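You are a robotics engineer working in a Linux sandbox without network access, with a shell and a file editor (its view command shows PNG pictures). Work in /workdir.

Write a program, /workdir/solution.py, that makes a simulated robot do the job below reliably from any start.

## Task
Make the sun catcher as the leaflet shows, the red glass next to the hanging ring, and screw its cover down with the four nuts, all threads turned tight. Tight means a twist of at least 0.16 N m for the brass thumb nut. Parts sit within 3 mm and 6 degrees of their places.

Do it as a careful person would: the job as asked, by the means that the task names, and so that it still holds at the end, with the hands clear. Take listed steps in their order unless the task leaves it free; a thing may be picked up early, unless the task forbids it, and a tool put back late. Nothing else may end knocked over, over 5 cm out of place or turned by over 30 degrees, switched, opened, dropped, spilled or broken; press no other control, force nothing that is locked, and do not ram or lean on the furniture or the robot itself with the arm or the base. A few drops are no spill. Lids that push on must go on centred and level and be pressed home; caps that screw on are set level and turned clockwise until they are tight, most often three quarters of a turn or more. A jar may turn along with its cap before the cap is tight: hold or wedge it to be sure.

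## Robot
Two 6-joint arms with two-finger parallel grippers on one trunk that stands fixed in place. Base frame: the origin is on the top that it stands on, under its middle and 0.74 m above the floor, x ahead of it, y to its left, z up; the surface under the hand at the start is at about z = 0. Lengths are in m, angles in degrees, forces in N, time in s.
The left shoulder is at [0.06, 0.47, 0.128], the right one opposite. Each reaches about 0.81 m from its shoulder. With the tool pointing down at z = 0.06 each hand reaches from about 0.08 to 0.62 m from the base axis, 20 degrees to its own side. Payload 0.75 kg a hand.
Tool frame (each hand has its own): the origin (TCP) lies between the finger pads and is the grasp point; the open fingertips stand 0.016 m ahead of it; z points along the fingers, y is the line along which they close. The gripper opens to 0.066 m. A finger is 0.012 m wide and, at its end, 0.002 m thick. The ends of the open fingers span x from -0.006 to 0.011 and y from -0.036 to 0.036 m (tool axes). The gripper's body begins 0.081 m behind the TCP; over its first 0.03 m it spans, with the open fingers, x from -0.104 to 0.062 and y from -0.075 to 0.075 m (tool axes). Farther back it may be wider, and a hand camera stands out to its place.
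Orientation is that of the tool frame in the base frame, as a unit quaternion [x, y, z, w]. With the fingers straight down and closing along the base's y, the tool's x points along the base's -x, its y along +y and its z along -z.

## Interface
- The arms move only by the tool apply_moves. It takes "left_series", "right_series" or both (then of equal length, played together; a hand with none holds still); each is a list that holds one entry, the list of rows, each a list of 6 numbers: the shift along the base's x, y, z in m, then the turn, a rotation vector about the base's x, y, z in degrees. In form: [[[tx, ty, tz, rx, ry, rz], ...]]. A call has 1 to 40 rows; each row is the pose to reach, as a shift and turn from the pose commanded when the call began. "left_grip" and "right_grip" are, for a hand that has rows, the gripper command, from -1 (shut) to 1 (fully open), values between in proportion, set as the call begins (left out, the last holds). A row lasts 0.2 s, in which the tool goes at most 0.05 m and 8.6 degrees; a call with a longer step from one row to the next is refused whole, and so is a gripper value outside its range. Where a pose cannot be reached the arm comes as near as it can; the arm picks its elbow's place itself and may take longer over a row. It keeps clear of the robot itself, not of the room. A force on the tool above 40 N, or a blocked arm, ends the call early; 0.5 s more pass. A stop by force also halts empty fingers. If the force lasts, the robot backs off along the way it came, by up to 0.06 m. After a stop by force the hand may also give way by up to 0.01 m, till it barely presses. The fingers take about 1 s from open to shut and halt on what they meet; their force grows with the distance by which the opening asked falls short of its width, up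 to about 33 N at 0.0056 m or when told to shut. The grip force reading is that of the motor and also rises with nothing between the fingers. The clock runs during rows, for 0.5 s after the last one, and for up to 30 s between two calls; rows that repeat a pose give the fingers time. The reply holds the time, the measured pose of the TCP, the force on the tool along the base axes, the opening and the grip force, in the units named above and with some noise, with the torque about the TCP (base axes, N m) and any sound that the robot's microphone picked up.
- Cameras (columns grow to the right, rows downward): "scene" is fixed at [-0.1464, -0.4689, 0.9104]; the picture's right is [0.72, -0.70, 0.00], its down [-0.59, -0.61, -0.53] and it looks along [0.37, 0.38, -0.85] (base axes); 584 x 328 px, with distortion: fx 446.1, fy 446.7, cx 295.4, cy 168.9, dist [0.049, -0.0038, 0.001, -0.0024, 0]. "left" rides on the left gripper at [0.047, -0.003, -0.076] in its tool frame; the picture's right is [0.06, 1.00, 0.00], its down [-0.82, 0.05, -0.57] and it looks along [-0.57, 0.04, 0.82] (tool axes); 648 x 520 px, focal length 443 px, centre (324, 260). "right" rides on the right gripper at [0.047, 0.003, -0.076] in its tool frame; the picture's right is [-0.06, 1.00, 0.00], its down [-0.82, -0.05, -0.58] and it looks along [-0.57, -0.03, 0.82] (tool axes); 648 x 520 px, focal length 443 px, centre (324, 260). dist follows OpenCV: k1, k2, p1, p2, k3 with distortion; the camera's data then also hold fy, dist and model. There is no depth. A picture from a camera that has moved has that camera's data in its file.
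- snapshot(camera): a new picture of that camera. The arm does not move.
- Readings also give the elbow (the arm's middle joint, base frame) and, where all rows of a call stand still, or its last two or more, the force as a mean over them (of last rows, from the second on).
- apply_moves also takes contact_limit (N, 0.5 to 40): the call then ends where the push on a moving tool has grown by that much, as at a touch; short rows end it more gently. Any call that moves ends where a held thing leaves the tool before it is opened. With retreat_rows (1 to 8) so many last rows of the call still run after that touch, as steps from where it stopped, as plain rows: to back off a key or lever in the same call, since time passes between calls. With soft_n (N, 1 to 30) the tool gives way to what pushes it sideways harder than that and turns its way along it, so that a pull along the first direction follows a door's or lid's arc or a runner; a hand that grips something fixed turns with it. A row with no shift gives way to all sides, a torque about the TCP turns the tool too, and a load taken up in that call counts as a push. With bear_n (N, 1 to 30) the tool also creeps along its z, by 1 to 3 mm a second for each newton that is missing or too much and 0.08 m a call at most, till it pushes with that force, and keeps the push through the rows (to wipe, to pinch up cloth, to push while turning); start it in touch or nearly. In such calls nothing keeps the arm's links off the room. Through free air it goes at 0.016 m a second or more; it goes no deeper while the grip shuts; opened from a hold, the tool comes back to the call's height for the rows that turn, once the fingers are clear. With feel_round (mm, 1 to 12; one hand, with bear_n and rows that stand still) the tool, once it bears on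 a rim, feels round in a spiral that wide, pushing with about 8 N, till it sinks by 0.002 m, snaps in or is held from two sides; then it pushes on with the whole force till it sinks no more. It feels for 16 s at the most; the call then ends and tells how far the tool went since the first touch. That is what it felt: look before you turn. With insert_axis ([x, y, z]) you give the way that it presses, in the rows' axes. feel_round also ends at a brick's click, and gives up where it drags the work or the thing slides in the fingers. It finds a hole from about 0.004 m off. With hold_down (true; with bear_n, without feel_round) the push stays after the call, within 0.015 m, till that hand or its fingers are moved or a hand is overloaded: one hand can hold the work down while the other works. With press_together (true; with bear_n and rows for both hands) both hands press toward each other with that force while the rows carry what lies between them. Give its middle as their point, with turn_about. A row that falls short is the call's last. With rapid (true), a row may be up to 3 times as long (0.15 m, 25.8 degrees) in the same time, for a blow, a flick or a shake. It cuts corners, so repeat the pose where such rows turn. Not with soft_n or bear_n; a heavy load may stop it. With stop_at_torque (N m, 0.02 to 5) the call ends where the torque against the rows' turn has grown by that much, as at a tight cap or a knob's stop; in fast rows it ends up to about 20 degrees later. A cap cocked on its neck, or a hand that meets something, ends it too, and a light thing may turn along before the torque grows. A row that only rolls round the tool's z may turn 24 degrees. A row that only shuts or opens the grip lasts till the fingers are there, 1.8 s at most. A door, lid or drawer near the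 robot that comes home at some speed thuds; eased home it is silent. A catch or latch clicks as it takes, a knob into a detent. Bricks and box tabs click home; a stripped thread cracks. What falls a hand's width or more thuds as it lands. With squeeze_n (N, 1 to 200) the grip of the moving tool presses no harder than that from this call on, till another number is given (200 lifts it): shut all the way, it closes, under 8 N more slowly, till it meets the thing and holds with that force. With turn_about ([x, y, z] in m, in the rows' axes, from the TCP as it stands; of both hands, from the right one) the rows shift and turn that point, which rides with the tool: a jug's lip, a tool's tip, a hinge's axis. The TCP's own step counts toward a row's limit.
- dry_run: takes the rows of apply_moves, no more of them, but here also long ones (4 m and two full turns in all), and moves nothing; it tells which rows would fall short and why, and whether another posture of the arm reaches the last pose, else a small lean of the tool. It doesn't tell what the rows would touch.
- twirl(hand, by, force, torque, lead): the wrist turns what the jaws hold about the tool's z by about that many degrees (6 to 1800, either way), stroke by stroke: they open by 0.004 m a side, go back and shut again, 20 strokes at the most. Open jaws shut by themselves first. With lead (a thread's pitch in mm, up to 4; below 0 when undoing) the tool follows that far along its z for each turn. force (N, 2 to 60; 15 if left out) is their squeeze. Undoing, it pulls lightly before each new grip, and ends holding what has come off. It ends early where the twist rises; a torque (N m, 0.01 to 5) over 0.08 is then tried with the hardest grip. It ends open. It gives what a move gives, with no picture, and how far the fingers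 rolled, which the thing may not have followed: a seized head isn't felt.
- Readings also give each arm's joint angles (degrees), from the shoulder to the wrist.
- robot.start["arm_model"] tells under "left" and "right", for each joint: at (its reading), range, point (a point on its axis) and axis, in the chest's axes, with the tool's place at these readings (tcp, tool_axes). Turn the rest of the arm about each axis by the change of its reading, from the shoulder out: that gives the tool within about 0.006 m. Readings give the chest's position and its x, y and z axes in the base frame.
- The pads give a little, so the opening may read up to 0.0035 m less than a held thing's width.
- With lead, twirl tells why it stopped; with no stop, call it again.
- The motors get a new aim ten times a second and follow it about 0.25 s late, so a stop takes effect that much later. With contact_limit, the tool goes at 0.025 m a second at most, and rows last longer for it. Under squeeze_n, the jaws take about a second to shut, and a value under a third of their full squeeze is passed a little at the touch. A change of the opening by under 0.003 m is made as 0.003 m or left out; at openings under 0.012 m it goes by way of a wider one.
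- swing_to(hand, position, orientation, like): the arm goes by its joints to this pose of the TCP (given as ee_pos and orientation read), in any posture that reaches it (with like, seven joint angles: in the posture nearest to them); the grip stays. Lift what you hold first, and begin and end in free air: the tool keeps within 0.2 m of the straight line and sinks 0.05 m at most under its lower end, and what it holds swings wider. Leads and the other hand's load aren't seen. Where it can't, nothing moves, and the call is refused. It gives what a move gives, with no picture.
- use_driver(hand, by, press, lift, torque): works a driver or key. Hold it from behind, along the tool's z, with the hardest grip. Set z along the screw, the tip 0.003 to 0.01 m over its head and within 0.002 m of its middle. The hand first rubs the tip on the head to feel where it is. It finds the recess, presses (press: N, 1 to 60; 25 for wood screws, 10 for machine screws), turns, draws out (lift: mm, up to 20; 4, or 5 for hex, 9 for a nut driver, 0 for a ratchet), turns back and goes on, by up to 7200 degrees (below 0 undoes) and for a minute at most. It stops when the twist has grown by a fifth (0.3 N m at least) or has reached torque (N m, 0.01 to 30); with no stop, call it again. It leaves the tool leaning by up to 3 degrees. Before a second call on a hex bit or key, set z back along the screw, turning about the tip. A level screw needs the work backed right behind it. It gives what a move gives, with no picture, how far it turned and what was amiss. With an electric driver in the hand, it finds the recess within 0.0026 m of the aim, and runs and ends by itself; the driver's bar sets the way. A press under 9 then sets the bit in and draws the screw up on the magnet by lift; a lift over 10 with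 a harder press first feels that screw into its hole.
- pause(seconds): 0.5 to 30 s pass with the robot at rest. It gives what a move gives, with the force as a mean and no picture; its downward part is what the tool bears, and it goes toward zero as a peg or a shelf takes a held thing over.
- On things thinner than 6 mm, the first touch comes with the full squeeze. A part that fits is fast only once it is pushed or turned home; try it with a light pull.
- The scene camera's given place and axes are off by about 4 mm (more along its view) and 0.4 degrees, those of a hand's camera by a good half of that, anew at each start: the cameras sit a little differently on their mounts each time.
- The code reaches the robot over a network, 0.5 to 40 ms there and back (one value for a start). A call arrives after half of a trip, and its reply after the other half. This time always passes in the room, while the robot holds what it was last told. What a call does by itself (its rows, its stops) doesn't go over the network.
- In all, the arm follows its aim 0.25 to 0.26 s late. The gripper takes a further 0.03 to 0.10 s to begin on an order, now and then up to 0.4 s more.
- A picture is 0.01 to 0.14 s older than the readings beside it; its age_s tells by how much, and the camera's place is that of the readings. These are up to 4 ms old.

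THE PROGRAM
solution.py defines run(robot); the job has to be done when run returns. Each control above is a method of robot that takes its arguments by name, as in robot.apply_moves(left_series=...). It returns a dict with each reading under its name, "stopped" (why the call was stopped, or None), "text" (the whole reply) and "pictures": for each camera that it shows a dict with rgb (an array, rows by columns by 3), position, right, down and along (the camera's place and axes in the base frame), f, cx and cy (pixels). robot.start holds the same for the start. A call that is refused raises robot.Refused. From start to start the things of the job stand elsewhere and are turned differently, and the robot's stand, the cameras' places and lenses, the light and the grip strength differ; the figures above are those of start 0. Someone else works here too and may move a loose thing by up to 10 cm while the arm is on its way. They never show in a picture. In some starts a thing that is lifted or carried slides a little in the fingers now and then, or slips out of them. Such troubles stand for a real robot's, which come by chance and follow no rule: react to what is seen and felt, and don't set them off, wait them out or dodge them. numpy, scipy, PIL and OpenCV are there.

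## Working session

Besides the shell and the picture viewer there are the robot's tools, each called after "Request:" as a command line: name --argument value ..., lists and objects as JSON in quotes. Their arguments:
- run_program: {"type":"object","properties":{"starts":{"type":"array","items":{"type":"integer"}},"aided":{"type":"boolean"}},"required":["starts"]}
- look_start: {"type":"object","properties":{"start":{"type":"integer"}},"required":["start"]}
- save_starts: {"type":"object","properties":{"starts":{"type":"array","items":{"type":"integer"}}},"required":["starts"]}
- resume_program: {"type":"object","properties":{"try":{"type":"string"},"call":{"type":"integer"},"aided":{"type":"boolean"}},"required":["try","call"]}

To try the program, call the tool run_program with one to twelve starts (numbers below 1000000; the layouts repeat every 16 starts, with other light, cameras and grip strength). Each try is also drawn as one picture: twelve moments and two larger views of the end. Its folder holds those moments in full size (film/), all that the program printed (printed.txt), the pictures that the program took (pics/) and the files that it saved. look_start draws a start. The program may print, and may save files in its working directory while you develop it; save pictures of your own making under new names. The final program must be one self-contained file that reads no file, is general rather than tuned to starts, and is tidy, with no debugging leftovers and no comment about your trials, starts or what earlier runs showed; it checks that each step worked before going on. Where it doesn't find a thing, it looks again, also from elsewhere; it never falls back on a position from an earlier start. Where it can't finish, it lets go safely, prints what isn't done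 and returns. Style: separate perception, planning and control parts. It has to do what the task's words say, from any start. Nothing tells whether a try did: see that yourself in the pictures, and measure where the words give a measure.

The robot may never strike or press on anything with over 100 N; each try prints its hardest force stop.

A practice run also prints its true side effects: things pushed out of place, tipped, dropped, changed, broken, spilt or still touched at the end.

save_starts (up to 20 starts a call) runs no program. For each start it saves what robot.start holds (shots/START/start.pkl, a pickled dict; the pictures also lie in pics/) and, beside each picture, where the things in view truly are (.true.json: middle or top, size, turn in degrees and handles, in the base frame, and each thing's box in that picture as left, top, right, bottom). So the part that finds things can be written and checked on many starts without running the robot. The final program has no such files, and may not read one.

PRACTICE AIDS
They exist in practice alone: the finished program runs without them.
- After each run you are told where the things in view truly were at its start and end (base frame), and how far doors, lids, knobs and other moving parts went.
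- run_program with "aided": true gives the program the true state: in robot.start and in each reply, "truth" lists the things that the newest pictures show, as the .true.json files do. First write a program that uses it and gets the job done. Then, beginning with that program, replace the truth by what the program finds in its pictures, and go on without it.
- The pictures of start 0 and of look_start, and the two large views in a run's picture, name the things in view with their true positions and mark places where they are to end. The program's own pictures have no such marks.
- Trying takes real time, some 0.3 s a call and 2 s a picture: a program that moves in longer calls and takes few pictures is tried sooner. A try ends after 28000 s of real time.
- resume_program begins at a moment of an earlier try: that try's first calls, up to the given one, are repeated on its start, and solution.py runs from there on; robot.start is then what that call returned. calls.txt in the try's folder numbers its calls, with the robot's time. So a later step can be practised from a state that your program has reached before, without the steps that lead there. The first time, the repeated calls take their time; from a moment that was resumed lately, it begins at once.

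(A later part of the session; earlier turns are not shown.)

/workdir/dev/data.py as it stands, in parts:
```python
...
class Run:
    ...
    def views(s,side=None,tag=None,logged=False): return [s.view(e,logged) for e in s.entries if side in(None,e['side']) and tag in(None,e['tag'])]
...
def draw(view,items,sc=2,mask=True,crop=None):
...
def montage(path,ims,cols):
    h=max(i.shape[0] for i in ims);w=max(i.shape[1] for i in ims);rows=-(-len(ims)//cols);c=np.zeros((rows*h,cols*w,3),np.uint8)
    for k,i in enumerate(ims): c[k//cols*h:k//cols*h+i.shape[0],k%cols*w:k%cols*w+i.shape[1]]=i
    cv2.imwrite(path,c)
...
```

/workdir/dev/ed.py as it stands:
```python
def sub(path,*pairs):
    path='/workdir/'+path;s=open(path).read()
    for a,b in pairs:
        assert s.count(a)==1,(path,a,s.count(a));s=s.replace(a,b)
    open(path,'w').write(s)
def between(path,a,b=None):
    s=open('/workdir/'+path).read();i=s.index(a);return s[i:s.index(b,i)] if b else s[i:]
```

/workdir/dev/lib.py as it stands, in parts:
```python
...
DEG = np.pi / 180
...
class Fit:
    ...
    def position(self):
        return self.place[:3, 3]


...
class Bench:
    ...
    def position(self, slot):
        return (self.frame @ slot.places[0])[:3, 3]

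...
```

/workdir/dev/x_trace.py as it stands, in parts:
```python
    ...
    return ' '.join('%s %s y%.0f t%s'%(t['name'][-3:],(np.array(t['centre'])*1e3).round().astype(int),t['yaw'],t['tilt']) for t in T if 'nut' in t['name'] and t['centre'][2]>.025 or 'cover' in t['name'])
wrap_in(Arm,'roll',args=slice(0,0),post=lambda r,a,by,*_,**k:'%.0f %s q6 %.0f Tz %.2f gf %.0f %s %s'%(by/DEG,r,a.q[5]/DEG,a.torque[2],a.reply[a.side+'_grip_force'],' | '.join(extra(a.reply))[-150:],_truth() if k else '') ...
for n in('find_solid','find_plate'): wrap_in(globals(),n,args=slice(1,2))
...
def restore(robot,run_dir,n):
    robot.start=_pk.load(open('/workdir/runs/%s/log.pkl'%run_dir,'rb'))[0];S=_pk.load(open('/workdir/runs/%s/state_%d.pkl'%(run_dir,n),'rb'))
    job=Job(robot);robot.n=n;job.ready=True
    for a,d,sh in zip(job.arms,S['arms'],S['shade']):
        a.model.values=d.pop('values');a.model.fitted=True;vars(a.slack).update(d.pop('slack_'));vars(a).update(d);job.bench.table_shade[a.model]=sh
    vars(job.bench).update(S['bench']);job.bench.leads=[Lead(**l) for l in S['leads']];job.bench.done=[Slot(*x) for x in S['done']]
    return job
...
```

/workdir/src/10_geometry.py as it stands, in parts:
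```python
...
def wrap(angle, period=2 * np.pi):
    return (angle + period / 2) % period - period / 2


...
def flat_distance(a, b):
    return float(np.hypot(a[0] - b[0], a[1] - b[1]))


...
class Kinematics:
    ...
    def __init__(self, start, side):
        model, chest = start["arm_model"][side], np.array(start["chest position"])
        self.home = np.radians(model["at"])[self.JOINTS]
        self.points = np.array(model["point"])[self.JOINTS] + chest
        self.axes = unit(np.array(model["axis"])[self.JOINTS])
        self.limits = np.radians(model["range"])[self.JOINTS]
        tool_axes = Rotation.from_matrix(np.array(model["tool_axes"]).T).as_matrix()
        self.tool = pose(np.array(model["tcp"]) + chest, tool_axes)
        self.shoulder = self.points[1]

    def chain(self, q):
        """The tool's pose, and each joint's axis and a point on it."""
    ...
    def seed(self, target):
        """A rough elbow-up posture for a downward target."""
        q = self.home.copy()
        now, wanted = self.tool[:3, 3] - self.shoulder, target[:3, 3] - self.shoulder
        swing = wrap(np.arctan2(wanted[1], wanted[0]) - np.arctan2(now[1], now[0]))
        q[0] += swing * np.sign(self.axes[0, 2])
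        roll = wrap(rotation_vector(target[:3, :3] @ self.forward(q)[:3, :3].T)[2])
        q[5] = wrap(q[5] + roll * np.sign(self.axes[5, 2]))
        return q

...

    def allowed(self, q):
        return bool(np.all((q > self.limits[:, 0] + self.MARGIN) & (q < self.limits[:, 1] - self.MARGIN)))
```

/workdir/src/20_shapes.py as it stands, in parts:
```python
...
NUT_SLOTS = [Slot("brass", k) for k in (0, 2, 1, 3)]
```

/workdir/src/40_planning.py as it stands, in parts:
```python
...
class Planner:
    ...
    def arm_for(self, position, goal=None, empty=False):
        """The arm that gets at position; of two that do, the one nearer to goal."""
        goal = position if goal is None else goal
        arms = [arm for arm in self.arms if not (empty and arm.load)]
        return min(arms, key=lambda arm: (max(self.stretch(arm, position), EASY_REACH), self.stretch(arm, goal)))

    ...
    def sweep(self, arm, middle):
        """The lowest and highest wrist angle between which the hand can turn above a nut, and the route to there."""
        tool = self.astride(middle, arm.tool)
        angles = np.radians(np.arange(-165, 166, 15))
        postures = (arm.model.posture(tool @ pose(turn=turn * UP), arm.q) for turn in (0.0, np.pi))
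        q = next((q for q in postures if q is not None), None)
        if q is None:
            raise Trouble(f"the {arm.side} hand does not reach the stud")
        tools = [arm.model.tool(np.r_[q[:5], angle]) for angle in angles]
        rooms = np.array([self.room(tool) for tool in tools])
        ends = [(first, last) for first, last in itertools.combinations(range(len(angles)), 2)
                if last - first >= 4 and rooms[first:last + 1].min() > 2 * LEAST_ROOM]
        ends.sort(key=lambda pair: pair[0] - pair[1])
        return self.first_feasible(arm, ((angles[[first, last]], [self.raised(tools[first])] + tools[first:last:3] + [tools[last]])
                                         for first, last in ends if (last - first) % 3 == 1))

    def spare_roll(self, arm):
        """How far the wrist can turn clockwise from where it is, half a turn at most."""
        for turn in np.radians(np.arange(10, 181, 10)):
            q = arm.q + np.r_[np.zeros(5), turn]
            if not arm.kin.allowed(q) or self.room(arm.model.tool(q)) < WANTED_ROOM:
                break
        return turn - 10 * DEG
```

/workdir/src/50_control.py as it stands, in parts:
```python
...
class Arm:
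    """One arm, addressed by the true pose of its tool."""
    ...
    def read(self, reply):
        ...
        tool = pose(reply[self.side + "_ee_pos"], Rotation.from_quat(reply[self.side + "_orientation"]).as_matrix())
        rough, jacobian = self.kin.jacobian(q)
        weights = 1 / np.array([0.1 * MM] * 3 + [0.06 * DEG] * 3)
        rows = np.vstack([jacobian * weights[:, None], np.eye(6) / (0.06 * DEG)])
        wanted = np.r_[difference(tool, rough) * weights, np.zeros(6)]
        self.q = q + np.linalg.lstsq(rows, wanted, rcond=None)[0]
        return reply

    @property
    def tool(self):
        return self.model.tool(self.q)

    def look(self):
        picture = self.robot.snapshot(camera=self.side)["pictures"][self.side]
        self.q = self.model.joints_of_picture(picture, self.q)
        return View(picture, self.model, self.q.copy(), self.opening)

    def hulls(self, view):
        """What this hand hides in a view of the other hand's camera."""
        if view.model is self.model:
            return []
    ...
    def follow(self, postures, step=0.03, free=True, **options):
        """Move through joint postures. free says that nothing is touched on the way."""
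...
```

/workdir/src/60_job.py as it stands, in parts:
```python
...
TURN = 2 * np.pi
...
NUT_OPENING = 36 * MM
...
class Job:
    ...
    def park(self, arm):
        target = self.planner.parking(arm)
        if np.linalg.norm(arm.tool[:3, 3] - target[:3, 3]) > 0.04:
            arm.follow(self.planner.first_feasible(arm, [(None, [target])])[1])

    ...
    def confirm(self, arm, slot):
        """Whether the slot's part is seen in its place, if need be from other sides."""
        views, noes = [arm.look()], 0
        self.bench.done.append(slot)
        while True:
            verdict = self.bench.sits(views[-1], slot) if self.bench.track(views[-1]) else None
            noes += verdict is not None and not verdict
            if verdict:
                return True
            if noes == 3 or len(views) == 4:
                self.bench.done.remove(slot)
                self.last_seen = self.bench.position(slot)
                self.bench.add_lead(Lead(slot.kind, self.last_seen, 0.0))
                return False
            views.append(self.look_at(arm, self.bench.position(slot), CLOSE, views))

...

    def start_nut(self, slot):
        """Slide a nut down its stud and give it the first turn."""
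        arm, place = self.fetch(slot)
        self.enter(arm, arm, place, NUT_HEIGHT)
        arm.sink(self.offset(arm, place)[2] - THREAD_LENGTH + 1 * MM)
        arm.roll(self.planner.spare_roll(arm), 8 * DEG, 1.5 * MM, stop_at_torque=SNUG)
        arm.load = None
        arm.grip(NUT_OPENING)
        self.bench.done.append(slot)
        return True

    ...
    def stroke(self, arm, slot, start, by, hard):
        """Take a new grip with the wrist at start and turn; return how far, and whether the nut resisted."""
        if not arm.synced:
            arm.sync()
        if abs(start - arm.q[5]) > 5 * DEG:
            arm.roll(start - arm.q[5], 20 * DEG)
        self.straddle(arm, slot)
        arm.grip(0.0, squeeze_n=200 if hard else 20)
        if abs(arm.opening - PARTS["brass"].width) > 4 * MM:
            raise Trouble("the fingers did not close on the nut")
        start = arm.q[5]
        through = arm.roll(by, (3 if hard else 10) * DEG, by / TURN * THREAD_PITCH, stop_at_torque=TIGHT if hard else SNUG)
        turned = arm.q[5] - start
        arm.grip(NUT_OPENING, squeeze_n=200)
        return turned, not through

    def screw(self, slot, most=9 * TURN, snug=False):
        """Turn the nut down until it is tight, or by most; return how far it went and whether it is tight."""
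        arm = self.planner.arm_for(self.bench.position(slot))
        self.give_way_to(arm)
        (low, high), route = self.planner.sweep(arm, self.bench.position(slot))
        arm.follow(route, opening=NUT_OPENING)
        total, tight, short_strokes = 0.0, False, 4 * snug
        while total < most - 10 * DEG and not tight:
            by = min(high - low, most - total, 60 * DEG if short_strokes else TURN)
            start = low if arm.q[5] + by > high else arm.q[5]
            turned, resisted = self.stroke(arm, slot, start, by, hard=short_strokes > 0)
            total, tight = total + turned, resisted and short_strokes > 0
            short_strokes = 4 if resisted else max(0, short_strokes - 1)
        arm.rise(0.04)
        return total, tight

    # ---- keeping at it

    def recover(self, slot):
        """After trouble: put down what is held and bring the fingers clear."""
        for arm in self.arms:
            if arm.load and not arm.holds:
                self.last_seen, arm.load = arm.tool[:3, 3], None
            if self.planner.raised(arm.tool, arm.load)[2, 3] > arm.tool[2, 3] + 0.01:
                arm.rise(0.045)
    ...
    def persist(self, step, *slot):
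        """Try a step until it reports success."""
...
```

```bash
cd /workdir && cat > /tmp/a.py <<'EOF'
import sys;sys.path.insert(0,'/workdir/dev')
from data import *
st,log=pickle.load(open('runs/018_start3/log.pkl','rb'))
for e in log:
    if e['kind']=='call' and e['n']>=464 and 'left_joint angles' in e['reply']:
        r=e['reply'];print(e['n'],e['name'],r['clock'],r['left_joint angles'],r['left_ee_pos'],r['stopped'],len(e['args'].get('left_series',[[]])[0]),np.array(e['args'].get('left_series',[[0]])[0][-1]),[l for l in r['text'].split('\n') if not l.startswith(('left_','right_','chest','clock'))])
print(st['arm_model']['left']['axis'],st['arm_model']['right']['axis'])
EOF
python /tmp/a.py
```

```text
464 apply_moves 635.8 [69.1, 36.7, 0.0, 65.3, 4.4, 75.2, -5.4] [0.2356, -0.0307, 0.0713] None 20 [ 0.11 -0.34  0.01  2.98  5.44 98.42] ["left joints allow a turn about the tool's z of: [170.0, -180.0]"]
466 apply_moves 637.0 [69.0, 36.2, 0.0, 68.0, 4.2, 72.7, -7.7] [0.236, -0.0271, 0.0622] None 3 [ 0.01  0.01  0.   -1.24 -0.9  -2.24] ["left joints allow a turn about the tool's z of: [160.0, -180.0]"]
468 apply_moves 638.3 [68.8, 39.5, 0.0, 63.3, 4.6, 77.6, -6.9] [0.2363, -0.0281, 0.0558] None 3 [ 0.   -0.   -0.02  4.02  2.29  1.04] ["left joints allow a turn about the tool's z of: [160.0, -180.0]"]
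469 apply_moves 639.0 [68.8, 39.5, 0.0, 63.3, 4.6, 77.5, -6.8] [0.2364, -0.0282, 0.0557] None 1 [-0.    0.   -0.01  0.61 -0.01 -0.39] ["left joints allow a turn about the tool's z of: [160.0, -180.0]"]
470 apply_moves 646.3 [69.0, 39.5, 0.0, 63.6, 4.1, 77.0, -174.7] [0.2366, -0.0289, 0.0548] None 22 [  -0.     -0.     -0.    -11.67   -6.2  -169.49] ["left joints allow a turn about the tool's z of: [0.0, -350.0]"]
471 apply_moves 647.5 [69.0, 39.9, 0.0, 63.5, 4.0, 77.1, -175.0] [0.2362, -0.0276, 0.0508] None 2 [0. 0. 0. 0. 0. 0.] ["left joints allow a turn about the tool's z of: [0.0, -350.0]"]
[[0.0, 0.0, -1.0], [0.8336, 0.5524, 0.0], [0.0, 0.0, 0.0], [0.8336, 0.5524, 0.0], [-0.519, 0.7831, -0.3426], [0.8338, 0.552, -0.0013], [0.0141, -0.019, 0.9997]] [[0.0, 0.0, 1.0], [-0.6061, 0.7954, 0.0], [0.0, 0.0, 0.0], [-0.6061, 0.7954, 0.0], [0.782, 0.5959, 0.1825], [-0.6064, 0.7952, 0.0019], [-0.0163, -0.01, -0.9998]]
```

```bash
cd /workdir && cat > /tmp/e.py <<'EOF'
import sys;sys.path.insert(0,'/workdir/dev')
from ed import *
sub('src/10_geometry.py',
('''        self.shoulder = self.points[1]
''','''        self.shoulder = self.points[1]
        self.clockwise = -np.sign(self.axes[5, 2])
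'''),
('''    def allowed(self, q):''','''    def rolled(self, q, wrist):
        """The posture with the wrist at this angle, counted clockwise from above."""
        return np.r_[q[:5], self.clockwise * wrist]

    def allowed(self, q):'''),
('wrap(q[5] + roll * np.sign(self.axes[5, 2]))','wrap(q[5] - roll * self.clockwise)'))
sub('src/50_control.py',
('''    def look(self):''','''    @property
    def wrist(self):
        return self.kin.clockwise * self.q[5]

    def look(self):'''))
sub('src/40_planning.py',
('np.r_[q[:5], angle]','arm.kin.rolled(q, angle)'),
('arm.q + np.r_[np.zeros(5), turn]','arm.kin.rolled(arm.q, arm.wrist + turn)'))
s=open('src/60_job.py').read()
old=between('src/60_job.py','    def start_nut','    # ---- keeping at it')
new=old.replace('arm.q[5]','arm.wrist')
new=new.replace('''        self.bench.done.append(slot)
        return True
''','''        self.bench.done.append(slot)
        self.screw(arm, slot, 4.2 * TURN)
        return True
''').replace('''    def screw(self, slot, most=9 * TURN, snug=False):''','''    def screw(self, arm, slot, most, snug=False):''').replace('''        arm = self.planner.arm_for(self.bench.position(slot))
''','').replace('''        arm.follow(route, opening=NUT_OPENING)
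''','''        if flat_distance(arm.tool[:3, 3], self.bench.position(slot)) > 0.01 or not low - 10 * DEG < arm.wrist < high + 10 * DEG:
            arm.follow(route, opening=NUT_OPENING)
''')
sub('src/60_job.py',(old,new))
sub('dev/x_trace.py',('a.q[5]/DEG,a.torque','a.wrist/DEG,a.torque'))
EOF
python /tmp/e.py
cat > dev/x_res.py <<'EOF'
def experiment(robot):
    job=restore(robot,'013_start3',444)
    for s in NUT_SLOTS: job.persist(job.start_nut,s)
    for s in NUT_SLOTS: job.screw(job.planner.arm_for(job.bench.position(s)),s,4*TURN)
    job.persist(lambda s:True,s)
    for s in NUT_SLOTS: job.screw(job.planner.arm_for(job.bench.position(s)),s,4*TURN,True)
    job.persist(lambda s:True,s)
    for a in job.arms: job.park(a)
EOF
python dev/build.py dev/x_trace.py dev/x_res.py
```

```text
(no output)
```

Request:
resume_program --try "013_start3" --call 444 --aided true

```text
start 3: the program ran to its end; ended at 1440 s after 420 calls; force stops 0; side effects: none; picture: runs/019_start3/film.png
truly, at the start (base frame, m): round pocket frame middle [0.296, 0.014, 0.02], turned 75.0 degrees; amber glass sun middle [0.287, -0.37, 0.014], turned -134.0 degrees; orange glass wedge middle [0.426, -0.273, 0.013], turned 9.0 degrees; red glass wedge middle [0.395, -0.368, 0.013], turned 158.0 degrees; red glass wedge middle [-0.001, -0.159, 0.009], turned 107.0 degrees; orange glass wedge middle [0.369, -0.25, 0.017], turned -2.0 degrees; green glass wedge middle [0.101, -0.17, 0.009], turned 150.0 degrees; blue glass wedge middle [0.307, -0.237, 0.017], turned 13.0 degrees; blue glass wedge middle [0.158, -0.342, 0.017], turned -152.0 degrees; green glass wedge middle [0.424, -0.171, 0.013], turned -104.0 degrees; fretted cover middle [0.313, 0.26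, 0.023], turned -90.0 degrees; brass thumb nut middle [0.125, 0.31, 0.007], turned 103.0 degrees; brass thumb nut middle [0.031, 0.214, 0.007], turned -59.0 degrees; brass thumb nut middle [0.025, 0.167, 0.007], turned 148.0 degrees; sun catcher leaflet middle [0.565, -0.025, 0.133], turned -88.0 degrees; slab glass board middle [0.285, -0.25, 0.004], turned -90.0 degrees
truly, at the end (base frame, m): round pocket frame middle [0.296, 0.008, 0.02], turned 73.0 degrees; amber glass sun middle [0.306, 0.005, 0.012], turned -84.0 degrees; orange glass wedge middle [0.302, 0.056, 0.012], turned 95.0 degrees; red glass wedge middle [0.267, 0.038, 0.012], turned 140.0 degrees; red glass wedge middle [0.255, 0.0, 0.012], turned -175.0 degrees; green glass wedge middle [0.339, 0.044, 0.012], turned 50.0 degrees; blue glass wedge middle [0.357, 0.009, 0.012], turned 5.0 degrees; fretted cover middle [0.305, 0.004, 0.024], turned -108.0 degrees; brass thumb nut middle [0.268, 0.078, 0.034], turned -10.0 degrees; brass thumb nut middle [0.233, -0.034, 0.033], turned 173.0 degrees; brass thumb nut middle [0.38, 0.043, 0.033], turned 24.0 degrees; brass thumb nut middle [0.344, -0.069, 0.033], turned -34.0 degrees; fretwork board middle [0.285, 0.26, 0.01], turned -90.0 degrees; slab glass board middle [0.285, -0.25, 0.004], turned -90.0 degrees; sun catcher leaflet middle [0.565, -0.025, 0.133], turned -88.0 degrees; orange t-shirt middle [0.395, 0.494, 0.006], its own corners (two of the hem, then the upper outer ends) [[0.623, 0.417, 0.002], [0.621, 0.421, 0.016], [0.294, 0.498, 0.009], [0.283, 0.516, 0.008]], the middle of its top edge [0.191, 0.578, 0.009], 47% lying open
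Traceback (most recent call last):
  File "solution.py", line 2015, in run
    (globals().get('experiment') or _plain_run)(r)
    ~~~~~~~~~~~~~~~~~~~~~~~~~~~~~~~~~~~~~~~~~~~^^^
  File "solution.py", line 2116, in experiment
    for s in NUT_SLOTS: job.screw(job.planner.arm_for(job.bench.position(s)),s,4*TURN)
                        ~~~~~~~~~^^^^^^^^^^^^^^^^^^^^^^^^^^^^^^^^^^^^^^^^^^^^^^^^^^^^^
  File "solution.py", line 2050, in g
    try: r=f(*a,**k)
           ~^^^^^^^^
  File "solution.py", line 1929, in screw
    turned, resisted = self.stroke(arm, slot, start, by, hard=short_strokes > 0)
                       ~~~~~~~~~~~^^^^^^^^^^^^^^^^^^^^^^^^^^^^^^^^^^^^^^^^^^^^^^
  File "solution.py", line 1909, in stroke
    self.straddle(arm, slot)
    ~~~~~~~~~~~~~^^^^^^^^^^^
  File "solution.py", line 2050, in g
    try: r=f(*a,**k)
           ~^^^^^^^^
  File "solution.py", line 1896, in straddle
    raise Trouble("the nut is not seen on its stud")
<run_path>.Trouble: the nut is not seen on its stud
```

```bash
cd /workdir && grep -v -e 'settle' -e 'grip' -e refit -e 'True q6 -16' -e offset -e find_solid runs/019_start3/trace.txt | cut -c1-260; tail -5 runs/019_start3/printed.txt
```

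```text
   0    0.0  start_nut brass0
   0    0.0  seek brass0
   0    0.0  examine L brass (124 313 12)
 452  623.6      = [125 313 8 y7 t1] 
 452  623.6    = L [125 313 8 y7 t1] 
 452  623.6    take L brass0 [125 313 8 y7 t1]
 452  623.6      dry run refused left hand would fall short: row 2, 3, 4, 5 (row 2: the arm would meet the robot's body; short by 0.004 m and 0
 452  623.6      grasp L -> lean 0 room 22 stretch 170 stops 2 
 461  631.3    bring L brass0 L
 464  636.0      track #510 True <0.2 3.6 -0.2|-0.0 -0.0 -0.3>
 464  636.0    = [59 59 22 y-60 t0] 
 464  636.0    enter L L [59 59 22 y-60 t0] 0.013
 472  648.5    roll  -> 160 True q6 163 Tz 0.14 gf 33  ver [305  14  24] y-101 t0 nut [237 -32  47] y-156 t2 
 473  649.6    screw L brass0 26.389
 478  655.5      straddle  -> h 6.6 frame [302 16 12 y170 t0] 
 480  669.5      roll  -> 330 True q6 164 Tz 0.12 gf 18  ver [305  14  24] y-101 t0 nut [237 -33  39] y51 t0 
 484  675.4      straddle  -> h 5.8 frame [301 16 11 y169 t0] 
 486  690.2      roll  -> 330 True q6 166 Tz 0.12 gf 20  ver [304  14  24] y-101 t0 nut [236 -33  38] y82 t0 
 490  696.3      straddle  -> h 4.9 frame [301 16 12 y170 t0] 
 492  705.1      roll  -> 330 True q6 165 Tz 0.17 gf 19  ver [304  13  24] y-100 t0 nut [237 -35  37] y113 t0 
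 494  710.1      track #542 True <-0.6 -1.8 -0.5|-0.1 0.0 -0.4>
 496  711.0      straddle  -> h 3.7 frame [300 14 11 y170 t0] 
 498  723.0      roll  -> 330 True q6 166 Tz 0.13 gf 19  ver [303  12  24] y-100 t0 nut [236 -36  36] y144 t0 
 502  729.1      straddle  -> h 2.8 frame [300 14 12 y170 t0] 
 504  739.1      roll  -> 194 True q6 29 Tz 0.15 gf 19  ver [303  11  24] y-100 t0 nut [236 -37  35] y174 t0 
 506  741.5    = 26.383 False 
 506  741.5  = True 
 506  741.5  DONE brass0 state 506 [300 14 12 y170 t0]
 506  741.5  start_nut brass2
 506  741.5    seek brass2
 506  741.5      examine L brass (374 300 12)
 512  749.8      examine L brass (34 221 12)
 518  758.4      = [31 219 7 y-7 t1] 
 518  758.4    = L [31 219 7 y-7 t1] 
 518  758.4    take L brass2 [31 219 7 y-7 t1]
 518  758.4      grasp L -> lean 0 room 70 stretch 253 stops 2 
 526  765.4    bring L brass2 L
 529  770.1      track #579 True <2.4 -2.1 1.1|-0.4 0.1 -0.3>
 529  770.1    = [-59 -59 21 y-75 t0] 
 529  770.1    enter L L [-59 -59 21 y-75 t0] 0.013
 537  781.0    roll  -> 160 True q6 168 Tz 0.13 gf 33  ver [305  11  24] y-100 t0 nut [237 -38  35] y-20 t0 nut [373  59  48] y42 t1 
 538  782.2    screw L brass2 26.389
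 542  787.3      straddle  -> h 6.6 frame [302 11 12 y170 t0] 
 544  801.0      roll  -> 330 True q6 164 Tz 0.16 gf 18  ver [305  11  24] y-100 t0 nut [238 -38  35] y-20 t0 nut [373  58  39] y-115 t0 
 548  807.0      straddle  -> h 5.3 frame [302 10 12 y171 t0] 
 550  820.7      roll  -> 330 True q6 165 Tz 0.17 gf 19  ver [304  11  24] y-99 t0 nut [237 -38  35] y-19 t0 nut [372  58  38] y-81 t0 
 552  825.9      track #603 True <1.6 0.5 0.3|0.1 0.1 0.2>
 556  828.4      straddle  -> h 4.5 frame [303 11 12 y171 t0] 
 558  843.2      roll  -> 330 True q6 165 Tz 0.30 gf 19  ver [305  11  24] y-99 t0 nut [237 -38  35] y-19 t0 nut [371  59  37] y-50 t0 
 562  849.5      straddle  -> h 3.7 frame [303 11 12 y171 t0] 
 564  864.3      roll  -> 330 True q6 166 Tz 0.20 gf 20  ver [305  11  24] y-99 t0 nut [237 -38  35] y-19 t0 nut [372  59  36] y-18 t0 
 568  870.4      straddle  -> h 2.9 frame [303 10 12 y171 t0] 
 570  879.2      roll  -> 194 True q6 29 Tz 0.17 gf 20  ver [305  11  24] y-99 t0 nut [237 -38  35] y-19 t0 nut [372  59  35] y12 t0 
 572  881.6    = 26.384 False 
 572  881.6  = True 
 572  881.6  DONE brass2 state 572 [303 10 12 y171 t0]
 572  881.6  start_nut brass1
 572  881.6    seek brass1
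 572  881.6      examine L brass (27 173 12)
 578  889.9      = [25 171 6 y-11 t1] 
 578  889.9    = L [25 171 6 y-11 t1] 
 578  889.9    take L brass1 [25 171 6 y-11 t1]
 578  889.9      grasp L -> lean 0 room 40 stretch 301 stops 2 
 586  896.8    bring L brass1 L
 586  896.8    set_down L (353 -56 34)
 591  905.8      press L ->  F[-0. -0.  5.] 
 593  908.4    seek brass1
 593  908.4      examine R brass (180 -40 7)
 601  921.0      = [179 -44 6 y12 t1] 
 601  921.0    = R [179 -44 6 y12 t1] 
 601  921.0    take R brass1 [179 -44 6 y12 t1]
 601  921.0      grasp R -> lean 0 room 40 stretch 442 stops 2 
 609  927.9    bring R brass1 R
 612  931.8    = [-59 59 22 y120 t0] 
 612  931.8    enter R R [-59 59 22 y120 t0] 0.013
 617  942.0      press R -> : [-0.0032, -0.0036, -0.0074] | stopped in row 3 (right hand): it sank and bears again, or is held from two sides; the commanded pose is now the measured one F[1. 1. 9.] 
 618  950.4    roll  -> 160 True q6 159 Tz 0.10 gf 33  ver [306  10  24] y-100 t0 nut [237 -38  35] y-20 t0 nut [373  57  35] y178 t0 nut [354 -58  49] y139 t2 
 619  951.5    screw R brass1 26.389
 622  956.3      track #675 True <-1.4 -2.3 -0.3|0.2 0.1 -0.5>
 624  957.3      straddle  -> h 6.8 frame [301 7 12 y170 t0] 
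 626  972.6      roll  -> 330 True q6 165 Tz 0.08 gf 19  ver [306   9  24] y-101 t0 nut [237 -38  35] y-21 t0 nut [374  55  35] y178 t0 nut [352 -60  39] y-23 t0 
 631  979.3      straddle  -> h 5.8 frame [302 8 12 y171 t0] 
 633  992.9      roll  -> 330 True q6 166 Tz 0.10 gf 19  ver [306   9  24] y-101 t0 nut [237 -38  35] y-20 t0 nut [374  56  35] y178 t0 nut [353 -60  38] y7 t0 
 637  998.8      straddle  -> h 4.8 frame [303 9 12 y171 t0] 
 639 1014.8      roll  -> 330 True q6 165 Tz 0.12 gf 19  ver [307  11  24] y-100 t0 nut [238 -38  35] y-20 t0 nut [374  58  35] y179 t0 nut [354 -58  37] y38 t0 
 641 1019.8      track #695 True <-0.5 -1.6 0.4|-0.0 -0.2 -0.8>
 643 1020.6      straddle  -> h 3.6 frame [302 8 12 y170 t0] 
 645 1033.3      roll  -> 330 True q6 166 Tz 0.07 gf 19  ver [306  10  24] y-101 t0 nut [237 -38  35] y-20 t0 nut [374  56  35] y178 t0 nut [353 -59  36] y68 t0 
 649 1039.1      straddle  -> h 3.1 frame [302 8 12 y170 t0] 
 651 1045.2      roll  -> 193 True q6 28 Tz 0.12 gf 19  ver [305   9  24] y-101 t0 nut [236 -37  35] y-21 t0 nut [374  55  35] y177 t0 nut [351 -61  35] y99 t0 
 653 1047.6    = 26.379 False 
 653 1047.6  = True 
 653 1047.6  DONE brass1 state 653 [302 8 12 y170 t0]
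 653 1047.6  start_nut brass3
 653 1047.6    seek brass3
 653 1047.6      examine L brass (337 212 12)
 661 1057.2      examine L brass (298 215 12)
 667 1063.7      examine L brass (171 394 12)
 673 1072.1      = [172 396 7 y6 t1] 
 673 1072.1    = L [172 396 7 y6 t1] 
 673 1072.1    take L brass3 [172 396 7 y6 t1]
 673 1072.1      dry run refused left hand would fall short: row 7, 8, 9, 10, 11, 12, 13, 14, 15, 16, 17, 18, 19, 20, 21, 22 (row 7: the arm wo
 673 1072.1      dry run refused left hand would fall short: row 9, 10, 11, 12, 13, 14, 15, 16, 17, 18, 19, 20, 21, 22, 23, 24, 25, 26 (row 9: 
 673 1072.1      dry run refused left hand would fall short: row 6, 7, 8, 9, 10, 11, 12, 13, 14, 15, 16, 17, 18, 19 (row 6: the arm would meet 
 673 1072.1      dry run refused left hand would fall short: row 7, 8, 9, 10, 11, 12, 13, 14, 15, 16, 17, 18, 19, 20, 21, 22 (row 7: the arm wo
 673 1072.1      dry run refused left hand would fall short: row 8, 9, 10, 11, 12, 13, 14, 15, 16, 17, 18, 19, 20, 21, 22, 23, 24, 25, 26 (row 
 673 1072.1      dry run refused left hand would fall short: row 15, 16, 17, 18, 19, 20, 21, 22, 23 (row 15: the arm would meet the robot's bod
 673 1072.1      dry run refused left hand would fall short: row 3, 4, 5, 6, 7 (row 3: the arm would meet the robot's body; short by 0.007 m an
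 673 1072.1      dry run refused left hand would fall short: row 5, 6, 7, 8, 9, 10, 11, 12, 13, 14, 15, 16, 17, 18 (row 5: the arm would meet t
 673 1072.1      dry run refused left hand would fall short: row 2, 3, 4, 5, 6 (row 2: the arm would meet the robot's body; short by 0.01 m and
 673 1072.1      dry run refused left hand would fall short: row 5, 6, 7, 8, 9, 10, 11, 12, 13, 14, 15, 16 (row 5: the arm would meet the robot
 673 1072.1      dry run refused left hand would fall short: row 15, 16, 17, 18, 19, 20, 21, 22, 23 (row 15: the arm would meet the robot's bod
 673 1072.1      grasp L -> lean 20 room 6 stretch 140 stops 2 
 694 1082.1    bring L brass3 L
 694 1082.1    set_down L (255 77 34)
 700 1093.0      press L ->  F[1. 0. 3.] 
 702 1096.5    seek brass3
 702 1096.5      examine L brass (200 110 7)
 708 1102.7      = [200 110 8 y-3 t1] 
 708 1102.7    = L [200 110 8 y-3 t1] 
 708 1102.7    take L brass3 [200 110 8 y-3 t1]
 708 1102.7      grasp L -> lean 0 room 71 stretch 385 stops 2 
 717 1110.5    bring L brass3 L
 720 1113.6      track #776 True <2.2 2.1 -0.4|-0.3 -0.1 -0.7>
 720 1113.6    = [59 -59 22 y-120 t0] 
 720 1113.6    enter L L [59 -59 22 y-120 t0] 0.013
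 726 1125.3    roll  -> 150 True q6 161 Tz 0.20 gf 33  ver [306  10  24] y-101 t0 nut [260  79  47] y-136 t2 nut [237 -38  35] y-21 t0 nut [374  56  35] y178 t0 nut [352 -59  35] y-93 t0 
 727 1126.5    screw L brass3 26.389
 732 1132.3      straddle  -> h 6.3 frame [304 12 12 y169 t1] 
 734 1141.3      roll  -> 330 True q6 165 Tz 0.18 gf 19  ver [306  10  24] y-101 t0 nut [259  78  39] y69 t0 nut [237 -37  35] y-21 t0 nut [374  56  35] y178 t0 nut [352 -59  35] y-94 t0 
 738 1147.2      straddle  -> h 5.6 frame [304 12 12 y170 t1] 
 740 1163.2      roll  -> 330 True q6 166 Tz 0.16 gf 19  ver [306  10  24] y-101 t0 nut [259  78  38] y99 t0 nut [237 -37  35] y-21 t0 nut [375  56  35] y178 t0 nut [352 -59  35] y-94 t0 
 742 1168.2      track #799 True <0.7 2.8 -0.2|-0.1 0.1 -0.4>
 744 1169.2      straddle  -> h 4.4 frame [305 15 12 y169 t1] 
 746 1184.0      roll  -> 330 True q6 165 Tz 0.16 gf 19  ver [306  12  24] y-101 t0 nut [260  81  37] y129 t0 nut [236 -34  35] y-21 t0 nut [375  57  35] y177 t0 nut [351 -58  35] y-94 t0 
 750 1189.9      straddle  -> h 3.5 frame [304 15 12 y169 t1] 
 752 1201.5      roll  -> 330 True q6 165 Tz 0.12 gf 18  ver [306  13  24] y-102 t0 nut [260  82  36] y159 t0 nut [236 -33  35] y-22 t0 nut [375  58  35] y177 t0 nut [351 -57  35] y-95 t0 
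 756 1207.6      straddle  -> h 2.4 frame [304 15 12 y169 t1] 
 758 1215.4      roll  -> 193 True q6 28 Tz 0.17 gf 18  ver [305  13  24] y-101 t0 nut [259  81  35] y-171 t0 nut [235 -34  35] y-21 t0 nut [374  58  35] y177 t0 nut [350 -57  35] y-94 t0 
 760 1217.8    = 26.379 False 
 760 1217.8  = True 
 760 1217.8  DONE brass3 state 760 [304 15 12 y169 t1]
 760 1217.8  screw R brass0 25.133
 766 1230.0    track #824 True <-2.2 -3.5 0.1|0.7 -0.2 -0.3>
 768 1231.6    straddle  -> h 2.0 frame [302 12 12 y169 t1] 
 770 1242.8    roll  -> 330 True q6 165 Tz 0.14 gf 18  ver [305  13  24] y-101 t0 nut [259  81  35] y-4 t0 nut [235 -34  35] y-21 t0 nut [374  58  35] y177 t0 nut [350 -57  35] y-94 t0 
 772 1247.9    track #830 True <-3.1 0.8 -0.3|-0.2 -0.0 0.9>
 775 1249.6    straddle  -> h 1.5 frame [299 13 12 y170 t1] 
 777 1259.2    roll  -> 330 False q6 17 Tz -0.15 gf 18 stopped in row 20 (right hand): the torque grew by the amount asked; the commanded pose is now the measured one ver [303  12  24] y-102 t0 nut [258  82  35] y-4 t0 nut [235 -33  34] y8 t0 nut [373  58  35]
 779 1261.0    track #837 True <1.4 -2.9 0.6|0.3 0.3 -0.4>
 781 1261.8    straddle  -> h 0.7 frame [300 10 13 y170 t1] 
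 783 1265.1    roll  -> 60 False q6 25 Tz -0.10 gf 33 stopped in row 4 (right hand): the torque grew by the amount asked; the commanded pose is now the measured one ver [303  10  25] y-101 t1 nut [257  79  35] y-3 t0 nut [235 -36  33] y-173 t0 nut [373  57  35
 785 1267.5  = 9.061 True 
 785 1267.5  screw L brass2 25.133
 790 1278.1    track #849 True <0.3 1.7 0.6|-0.5 0.5 -0.7>
 793 1280.3    straddle  -> h 0.5 frame [300 12 13 y169 t0] 
 795 1294.1    roll  -> 330 True q6 165 Tz 0.25 gf 19  ver [303  10  25] y-101 t1 nut [257  79  35] y-3 t0 nut [235 -36  33] y179 t0 nut [373  57  35] y178 t0 nut [351 -58  35] y-94 t0 
 800 1300.8    straddle  -> h 0.8 frame [300 10 13 y170 t0] 
 802 1309.4    roll  -> 330 False q6 -5 Tz -0.19 gf 18 stopped in row 17 (left hand): the torque grew by the amount asked; the commanded pose is now the measured one ver [302  10  24] y-101 t0 nut [256  79  35] y-3 t0 nut [234 -37  33] y179 t0 nut [371  57  34
 804 1311.2    track #863 True <-1.2 2.6 -0.6|-0.1 -0.1 -0.9>
 806 1312.4    straddle  -> h 1.5 frame [299 13 12 y169 t0] 
 808 1318.6    roll  -> 60 False q6 27 Tz -0.21 gf 33 stopped in row 12 (left hand): the torque grew by the amount asked; the commanded pose is now the measured one ver [301  11  24] y-100 t0 nut [254  79  35] y-2 t0 nut [234 -36  33] y180 t0 nut [370  59  33]
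 810 1321.0  = 9.086 True 
 810 1321.0  screw R brass1 25.133
 816 1332.8    track #875 True <-1.1 -2.3 -0.3|0.6 0.1 1.1>
 818 1334.4    straddle  -> h 3.4 frame [298 10 12 y170 t1] 
 820 1343.2    roll  -> 330 True q6 164 Tz 0.13 gf 19  ver [301  11  24] y-100 t0 nut [234 -36  33] y180 t0 nut [369  60  33] y31 t0 nut [350 -56  35] y-92 t0 
 824 1349.5    straddle  -> h 1.4 frame [297 10 12 y171 t0] 
 826 1360.8    roll  -> 330 False q6 105 Tz -0.23 gf 19 stopped in row 29 (right hand): the torque grew by the amount asked; the commanded pose is now the measured one ver [301  11  24] y-100 t0 nut [234 -36  33] y180 t0 nut [369  59  33] y31 t0 nut [349 -56  
 830 1363.7    straddle  -> h 1.4 frame [297 10 12 y170 t0] 
 832 1375.1    roll  -> 60 True q6 164 Tz 0.35 gf 33  ver [300  12  24] y-100 t0 nut [232 -35  33] y180 t0 nut [369  59  33] y31 t0 nut [348 -56  33] y28 t0 
 834 1380.2    track #894 True <-1.1 -1.9 -0.5|-0.4 0.1 -1.0>
 837 1381.9    straddle  -> h 0.7 frame [296 8 11 y169 t0] 
 839 1390.3    roll  -> 60 True q6 -104 Tz 0.03 gf 33  ver [300  10  24] y-102 t0 nut [231 -35  33] y178 t0 nut [370  55  33] y29 t0 nut [345 -60  33] y-24 t0 
 840 1391.5    track #900 True <-0.6 1.0 0.7|0.3 -0.1 -2.6>
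 842 1392.5    straddle  -> h 0.6 frame [295 9 12 y167 t0] 
 844 1397.4    roll  -> 60 False q6 -74 Tz -0.18 gf 33 stopped in row 11 (right hand): the torque grew by the amount asked; the commanded pose is now the measured one ver [299  10  24] y-103 t0 nut [229 -33  33] y176 t0 nut [370  54  33] y28 t0 nut [343 -60  3
 846 1399.8  = 13.006 True 
 846 1399.8  screw L brass3 25.133
 851 1410.4    track #911 True <-0.5 2.1 -0.0|-0.8 -0.5 -1.8>
 853 1412.0    straddle  -> h 1.6 frame [295 11 12 y165 t1] 
 855 1425.2    roll  -> 330 True q6 166 Tz 0.12 gf 18  ver [298  10  24] y-105 t0 nut [256  82  35] y-7 t0 nut [227 -32  33] y175 t0 nut [370  52  33] y27 t0 nut [340 -62  33] y-32 t0 
 859 1431.3    straddle  -> h 1.3 frame [296 13 12 y166 t1] 
 861 1437.9    roll  -> 330 False q6 -51 Tz -0.09 gf 26 stopped in row 12 (left hand): the held thing left the tool; the commanded pose is now the measured one ver [297  10  24] y-105 t0 nut [256  82  34] y23 t0 nut [227 -32  33] y175 t0 nut [370  52  33] y27 
 863 1440.2    track #924 False <0.0 0.0 0.0|0.0 0.0 0.0>
 863 1440.2    !! straddle the nut is not seen on its stud
 863 1440.2  !! screw the nut is not seen on its stud
    try: r=f(*a,**k)
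           ~^^^^^^^^
  File "solution.py", line 1896, in straddle
    raise Trouble("the nut is not seen on its stud")
<run_path>.Trouble: the nut is not seen on its stud
```

```bash
cd /workdir
awk '$1>=760' runs/019_start3/trace.txt | grep -v -e 'track' | sed -e 's/stopped in row \([0-9]*\) ([a-z]* hand): /ROW\1 /; s/; the commanded pose is now the measured one//; s/the torque grew by the amount asked/TQ/; s/ t0//g; s/nut //g' | cut -c1-230
cat > /tmp/a.py <<'EOF'
import sys;sys.path.insert(0,'/workdir/dev')
from data import *
R=Run('019_start3');V=R.views(logged=True)[-9:]
montage('dev/a.png',[draw(v,[],sc=1,mask=False) for v in V],3)
EOF
python /tmp/a.py
```

```text
 760 1217.8    = 26.379 False 
 760 1217.8  = True 
 760 1217.8  DONE brass3 state 760 [304 15 12 y169 t1]
 760 1217.8  screw R brass0 25.133
 766 1230.0    refit #824 -> <0.3 0.2 -1.0|-0.9 1.2 -0.0> s0.89 v1.00 
 768 1231.6    settle R -> True [ 0.1  0.1 -0.2] 
 768 1231.6    straddle  -> h 2.0 frame [302 12 12 y169 t1] 
 769 1233.1    grip R 0.000 -> 21.6 
 770 1242.8    roll  -> 330 True q6 165 Tz 0.14 gf 18  ver [305  13  24] y-101 [259  81  35] y-4 [235 -34  35] y-21 [374  58  35] y177 [350 -57  35] y-94 
 771 1244.0    grip R 0.036 -> 35.6 
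 772 1247.9    roll  -> -330 True q6 -164 Tz -0.05 gf 0   
 772 1247.9    refit #830 -> <-1.2 -0.7 -1.5|-1.5 0.9 -0.1> s0.81 v1.00 
 775 1249.6    settle R -> True [-0.  -0.  -0.7] 
 775 1249.6    straddle  -> h 1.5 frame [299 13 12 y170 t1] 
 776 1251.1    grip R 0.000 -> 21.6 
 777 1259.2    roll  -> 330 False q6 17 Tz -0.15 gf 18 ROW20 TQ ver [303  12  24] y-102 [258  82  35] y-4 [235 -33  34] y8 [373  58  35] y177 [350 -57  35] y-94 
 778 1260.3    grip R 0.036 -> 35.6 
 779 1261.0    refit #837 -> <-0.7 0.1 -2.3|-0.4 0.5 0.2> s0.83 v1.00 
 781 1261.8    settle R -> True [-0.1 -0.2  0.5] 
 781 1261.8    straddle  -> h 0.7 frame [300 10 13 y170 t1] 
 782 1263.2    grip R 0.000 -> 21.2 
 783 1265.1    roll  -> 60 False q6 25 Tz -0.10 gf 33 ROW4 TQ ver [303  10  25] y-101 t1 [257  79  35] y-3 [235 -36  33] y-173 [373  57  35] y178 [351 -58  35] y-94 
 784 1266.2    grip R 0.036 -> 36.4 
 785 1267.5  = 9.061 True 
 785 1267.5  screw L brass2 25.133
 790 1278.1    refit #849 -> <-0.8 -0.1 -2.5|1.5 0.5 0.1> s0.88 v1.00 
 793 1280.3    settle L -> True [ 0.6 -0.3  1. ] 
 793 1280.3    straddle  -> h 0.5 frame [300 12 13 y169] 
 794 1281.6    grip L 0.000 -> 22.1 
 795 1294.1    roll  -> 330 True q6 165 Tz 0.25 gf 19  ver [303  10  25] y-101 t1 [257  79  35] y-3 [235 -36  33] y179 [373  57  35] y178 [351 -58  35] y-94 
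 796 1295.2    grip L 0.036 -> 36.0 
 797 1299.1    roll  -> -330 True q6 -164 Tz -0.10 gf 0   
 797 1299.1    refit #856 -> <-0.6 -0.1 -2.2|1.9 1.2 -0.6> s0.89 v1.00 
 800 1300.8    settle L -> True [-0.2  0.3  0.7] 
 800 1300.8    straddle  -> h 0.8 frame [300 10 13 y170] 
 801 1302.3    grip L 0.000 -> 22.0 
 802 1309.4    roll  -> 330 False q6 -5 Tz -0.19 gf 18 ROW17 TQ ver [302  10  24] y-101 [256  79  35] y-3 [234 -37  33] y179 [371  57  34] y-150 [350 -58  35] y-93 
 803 1310.5    grip L 0.036 -> 35.6 
 804 1311.2    refit #863 -> <0.3 -1.0 -1.5|0.8 0.5 -0.0> s0.87 v1.00 
 806 1312.4    settle L -> True [ 0.8 -0.3 -0.2] 
 806 1312.4    straddle  -> h 1.5 frame [299 13 12 y169] 
 807 1313.5    grip L 0.000 -> 21.2 
 808 1318.6    roll  -> 60 False q6 27 Tz -0.21 gf 33 ROW12 TQ ver [301  11  24] y-100 [254  79  35] y-2 [234 -36  33] y180 [370  59  33] y62 [350 -56  35] y-93 
 809 1319.7    grip L 0.036 -> 36.2 
 810 1321.0  = 9.086 True 
 810 1321.0  screw R brass1 25.133
 816 1332.8    refit #875 -> <-1.3 -1.2 0.4|0.6 -0.5 -0.6> s0.88 v1.00 
 818 1334.4    settle R -> True [ 0.4 -0.1 -0. ] 
 818 1334.4    straddle  -> h 3.4 frame [298 10 12 y170 t1] 
 819 1335.9    grip R 0.000 -> 21.6 
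 820 1343.2    roll  -> 330 True q6 164 Tz 0.13 gf 19  ver [301  11  24] y-100 [234 -36  33] y180 [369  60  33] y31 [350 -56  35] y-92 
 821 1344.3    grip R 0.036 -> 35.6 
 822 1348.2    roll  -> -330 True q6 -164 Tz -0.12 gf 0   
 822 1348.2    refit #882 -> <-0.7 -0.5 -1.6|1.0 -0.8 0.0> s0.85 v0.88 
 824 1349.5    settle R -> True [ 0.6 -0.5  1. ] 
 824 1349.5    straddle  -> h 1.4 frame [297 10 12 y171] 
 825 1351.0    grip R 0.000 -> 21.8 
 826 1360.8    roll  -> 330 False q6 105 Tz -0.23 gf 19 ROW29 TQ ver [301  11  24] y-100 [234 -36  33] y180 [369  59  33] y31 [349 -56  34] y-61 
 827 1361.9    grip R 0.036 -> 35.6 
 828 1362.7    refit #888 -> <0.1 -0.7 -1.6|0.9 0.7 -0.0> s0.85 v1.00 
 830 1363.7    settle R -> True [ 0.5 -0.5  0.6] 
 830 1363.7    straddle  -> h 1.4 frame [297 10 12 y170] 
 831 1365.0    grip R 0.000 -> 21.2 
 832 1375.1    roll  -> 60 True q6 164 Tz 0.35 gf 33  ver [300  12  24] y-100 [232 -35  33] y180 [369  59  33] y31 [348 -56  33] y28 
 833 1376.2    grip R 0.036 -> 35.6 
 834 1380.2    roll  -> -329 True q6 -164 Tz -0.11 gf 0   
 834 1380.2    refit #894 -> <-0.2 -0.1 -2.3|-2.0 1.5 0.4> s0.89 v1.00 
 837 1381.9    settle R -> True [-0.6  0.5 -0.2] 
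 837 1381.9    straddle  -> h 0.7 frame [296 8 11 y169] 
 838 1383.0    grip R 0.000 -> 21.8 
 839 1390.3    roll  -> 60 True q6 -104 Tz 0.03 gf 33  ver [300  10  24] y-102 [231 -35  33] y178 [370  55  33] y29 [345 -60  33] y-24 
 840 1391.5    grip R 0.036 -> 35.8 
 840 1391.5    refit #900 -> <-1.2 -0.5 -2.4|-0.7 -0.8 0.0> s0.87 v1.00 
 842 1392.5    settle R -> True [-0.2 -0.1 -0.1] 
 842 1392.5    straddle  -> h 0.6 frame [295 9 12 y167] 
 843 1393.6    grip R 0.000 -> 21.8 
 844 1397.4    roll  -> 60 False q6 -74 Tz -0.18 gf 33 ROW11 TQ ver [299  10  24] y-103 [229 -33  33] y176 [370  54  33] y28 [343 -60  33] y-29 
 845 1398.5    grip R 0.036 -> 36.5 
 846 1399.8  = 13.006 True 
 846 1399.8  screw L brass3 25.133
 851 1410.4    refit #911 -> <-0.8 0.1 -1.4|0.5 0.9 -0.2> s0.78 v1.00 
 853 1412.0    settle L -> True [ 0.2  0.3 -0.3] 
 853 1412.0    straddle  -> h 1.6 frame [295 11 12 y165 t1] 
 854 1413.5    grip L 0.000 -> 22.0 
 855 1425.2    roll  -> 330 True q6 166 Tz 0.12 gf 18  ver [298  10  24] y-105 [256  82  35] y-7 [227 -32  33] y175 [370  52  33] y27 [340 -62  33] y-32 
 856 1426.3    grip L 0.036 -> 35.8 
 857 1430.3    roll  -> -331 True q6 -164 Tz -0.15 gf 0   
 857 1430.3    refit #918 -> <-0.9 0.3 -1.8|1.4 1.2 0.4> s0.85 v1.00 
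 859 1431.3    settle L -> True [-0.3 -0.2  0. ] 
 859 1431.3    straddle  -> h 1.3 frame [296 13 12 y166 t1] 
 860 1432.6    grip L 0.000 -> 22.0 
 861 1437.9    roll  -> 330 False q6 -51 Tz -0.09 gf 26 ROW12 the held thing left the tool ver [297  10  24] y-105 [256  82  34] y23 [227 -32  33] y175 [370  52  33] y27 [340 -61  33] y-32 
 862 1439.4    grip L 0.036 -> 36.0 
 863 1440.2    refit #924 -> <-4.5 0.9 0.0|1.2 0.4 -0.4> s0.26 v1.00 
 863 1440.2    !! straddle the is not seen on its stud
 863 1440.2  !! screw the is not seen on its stud
```

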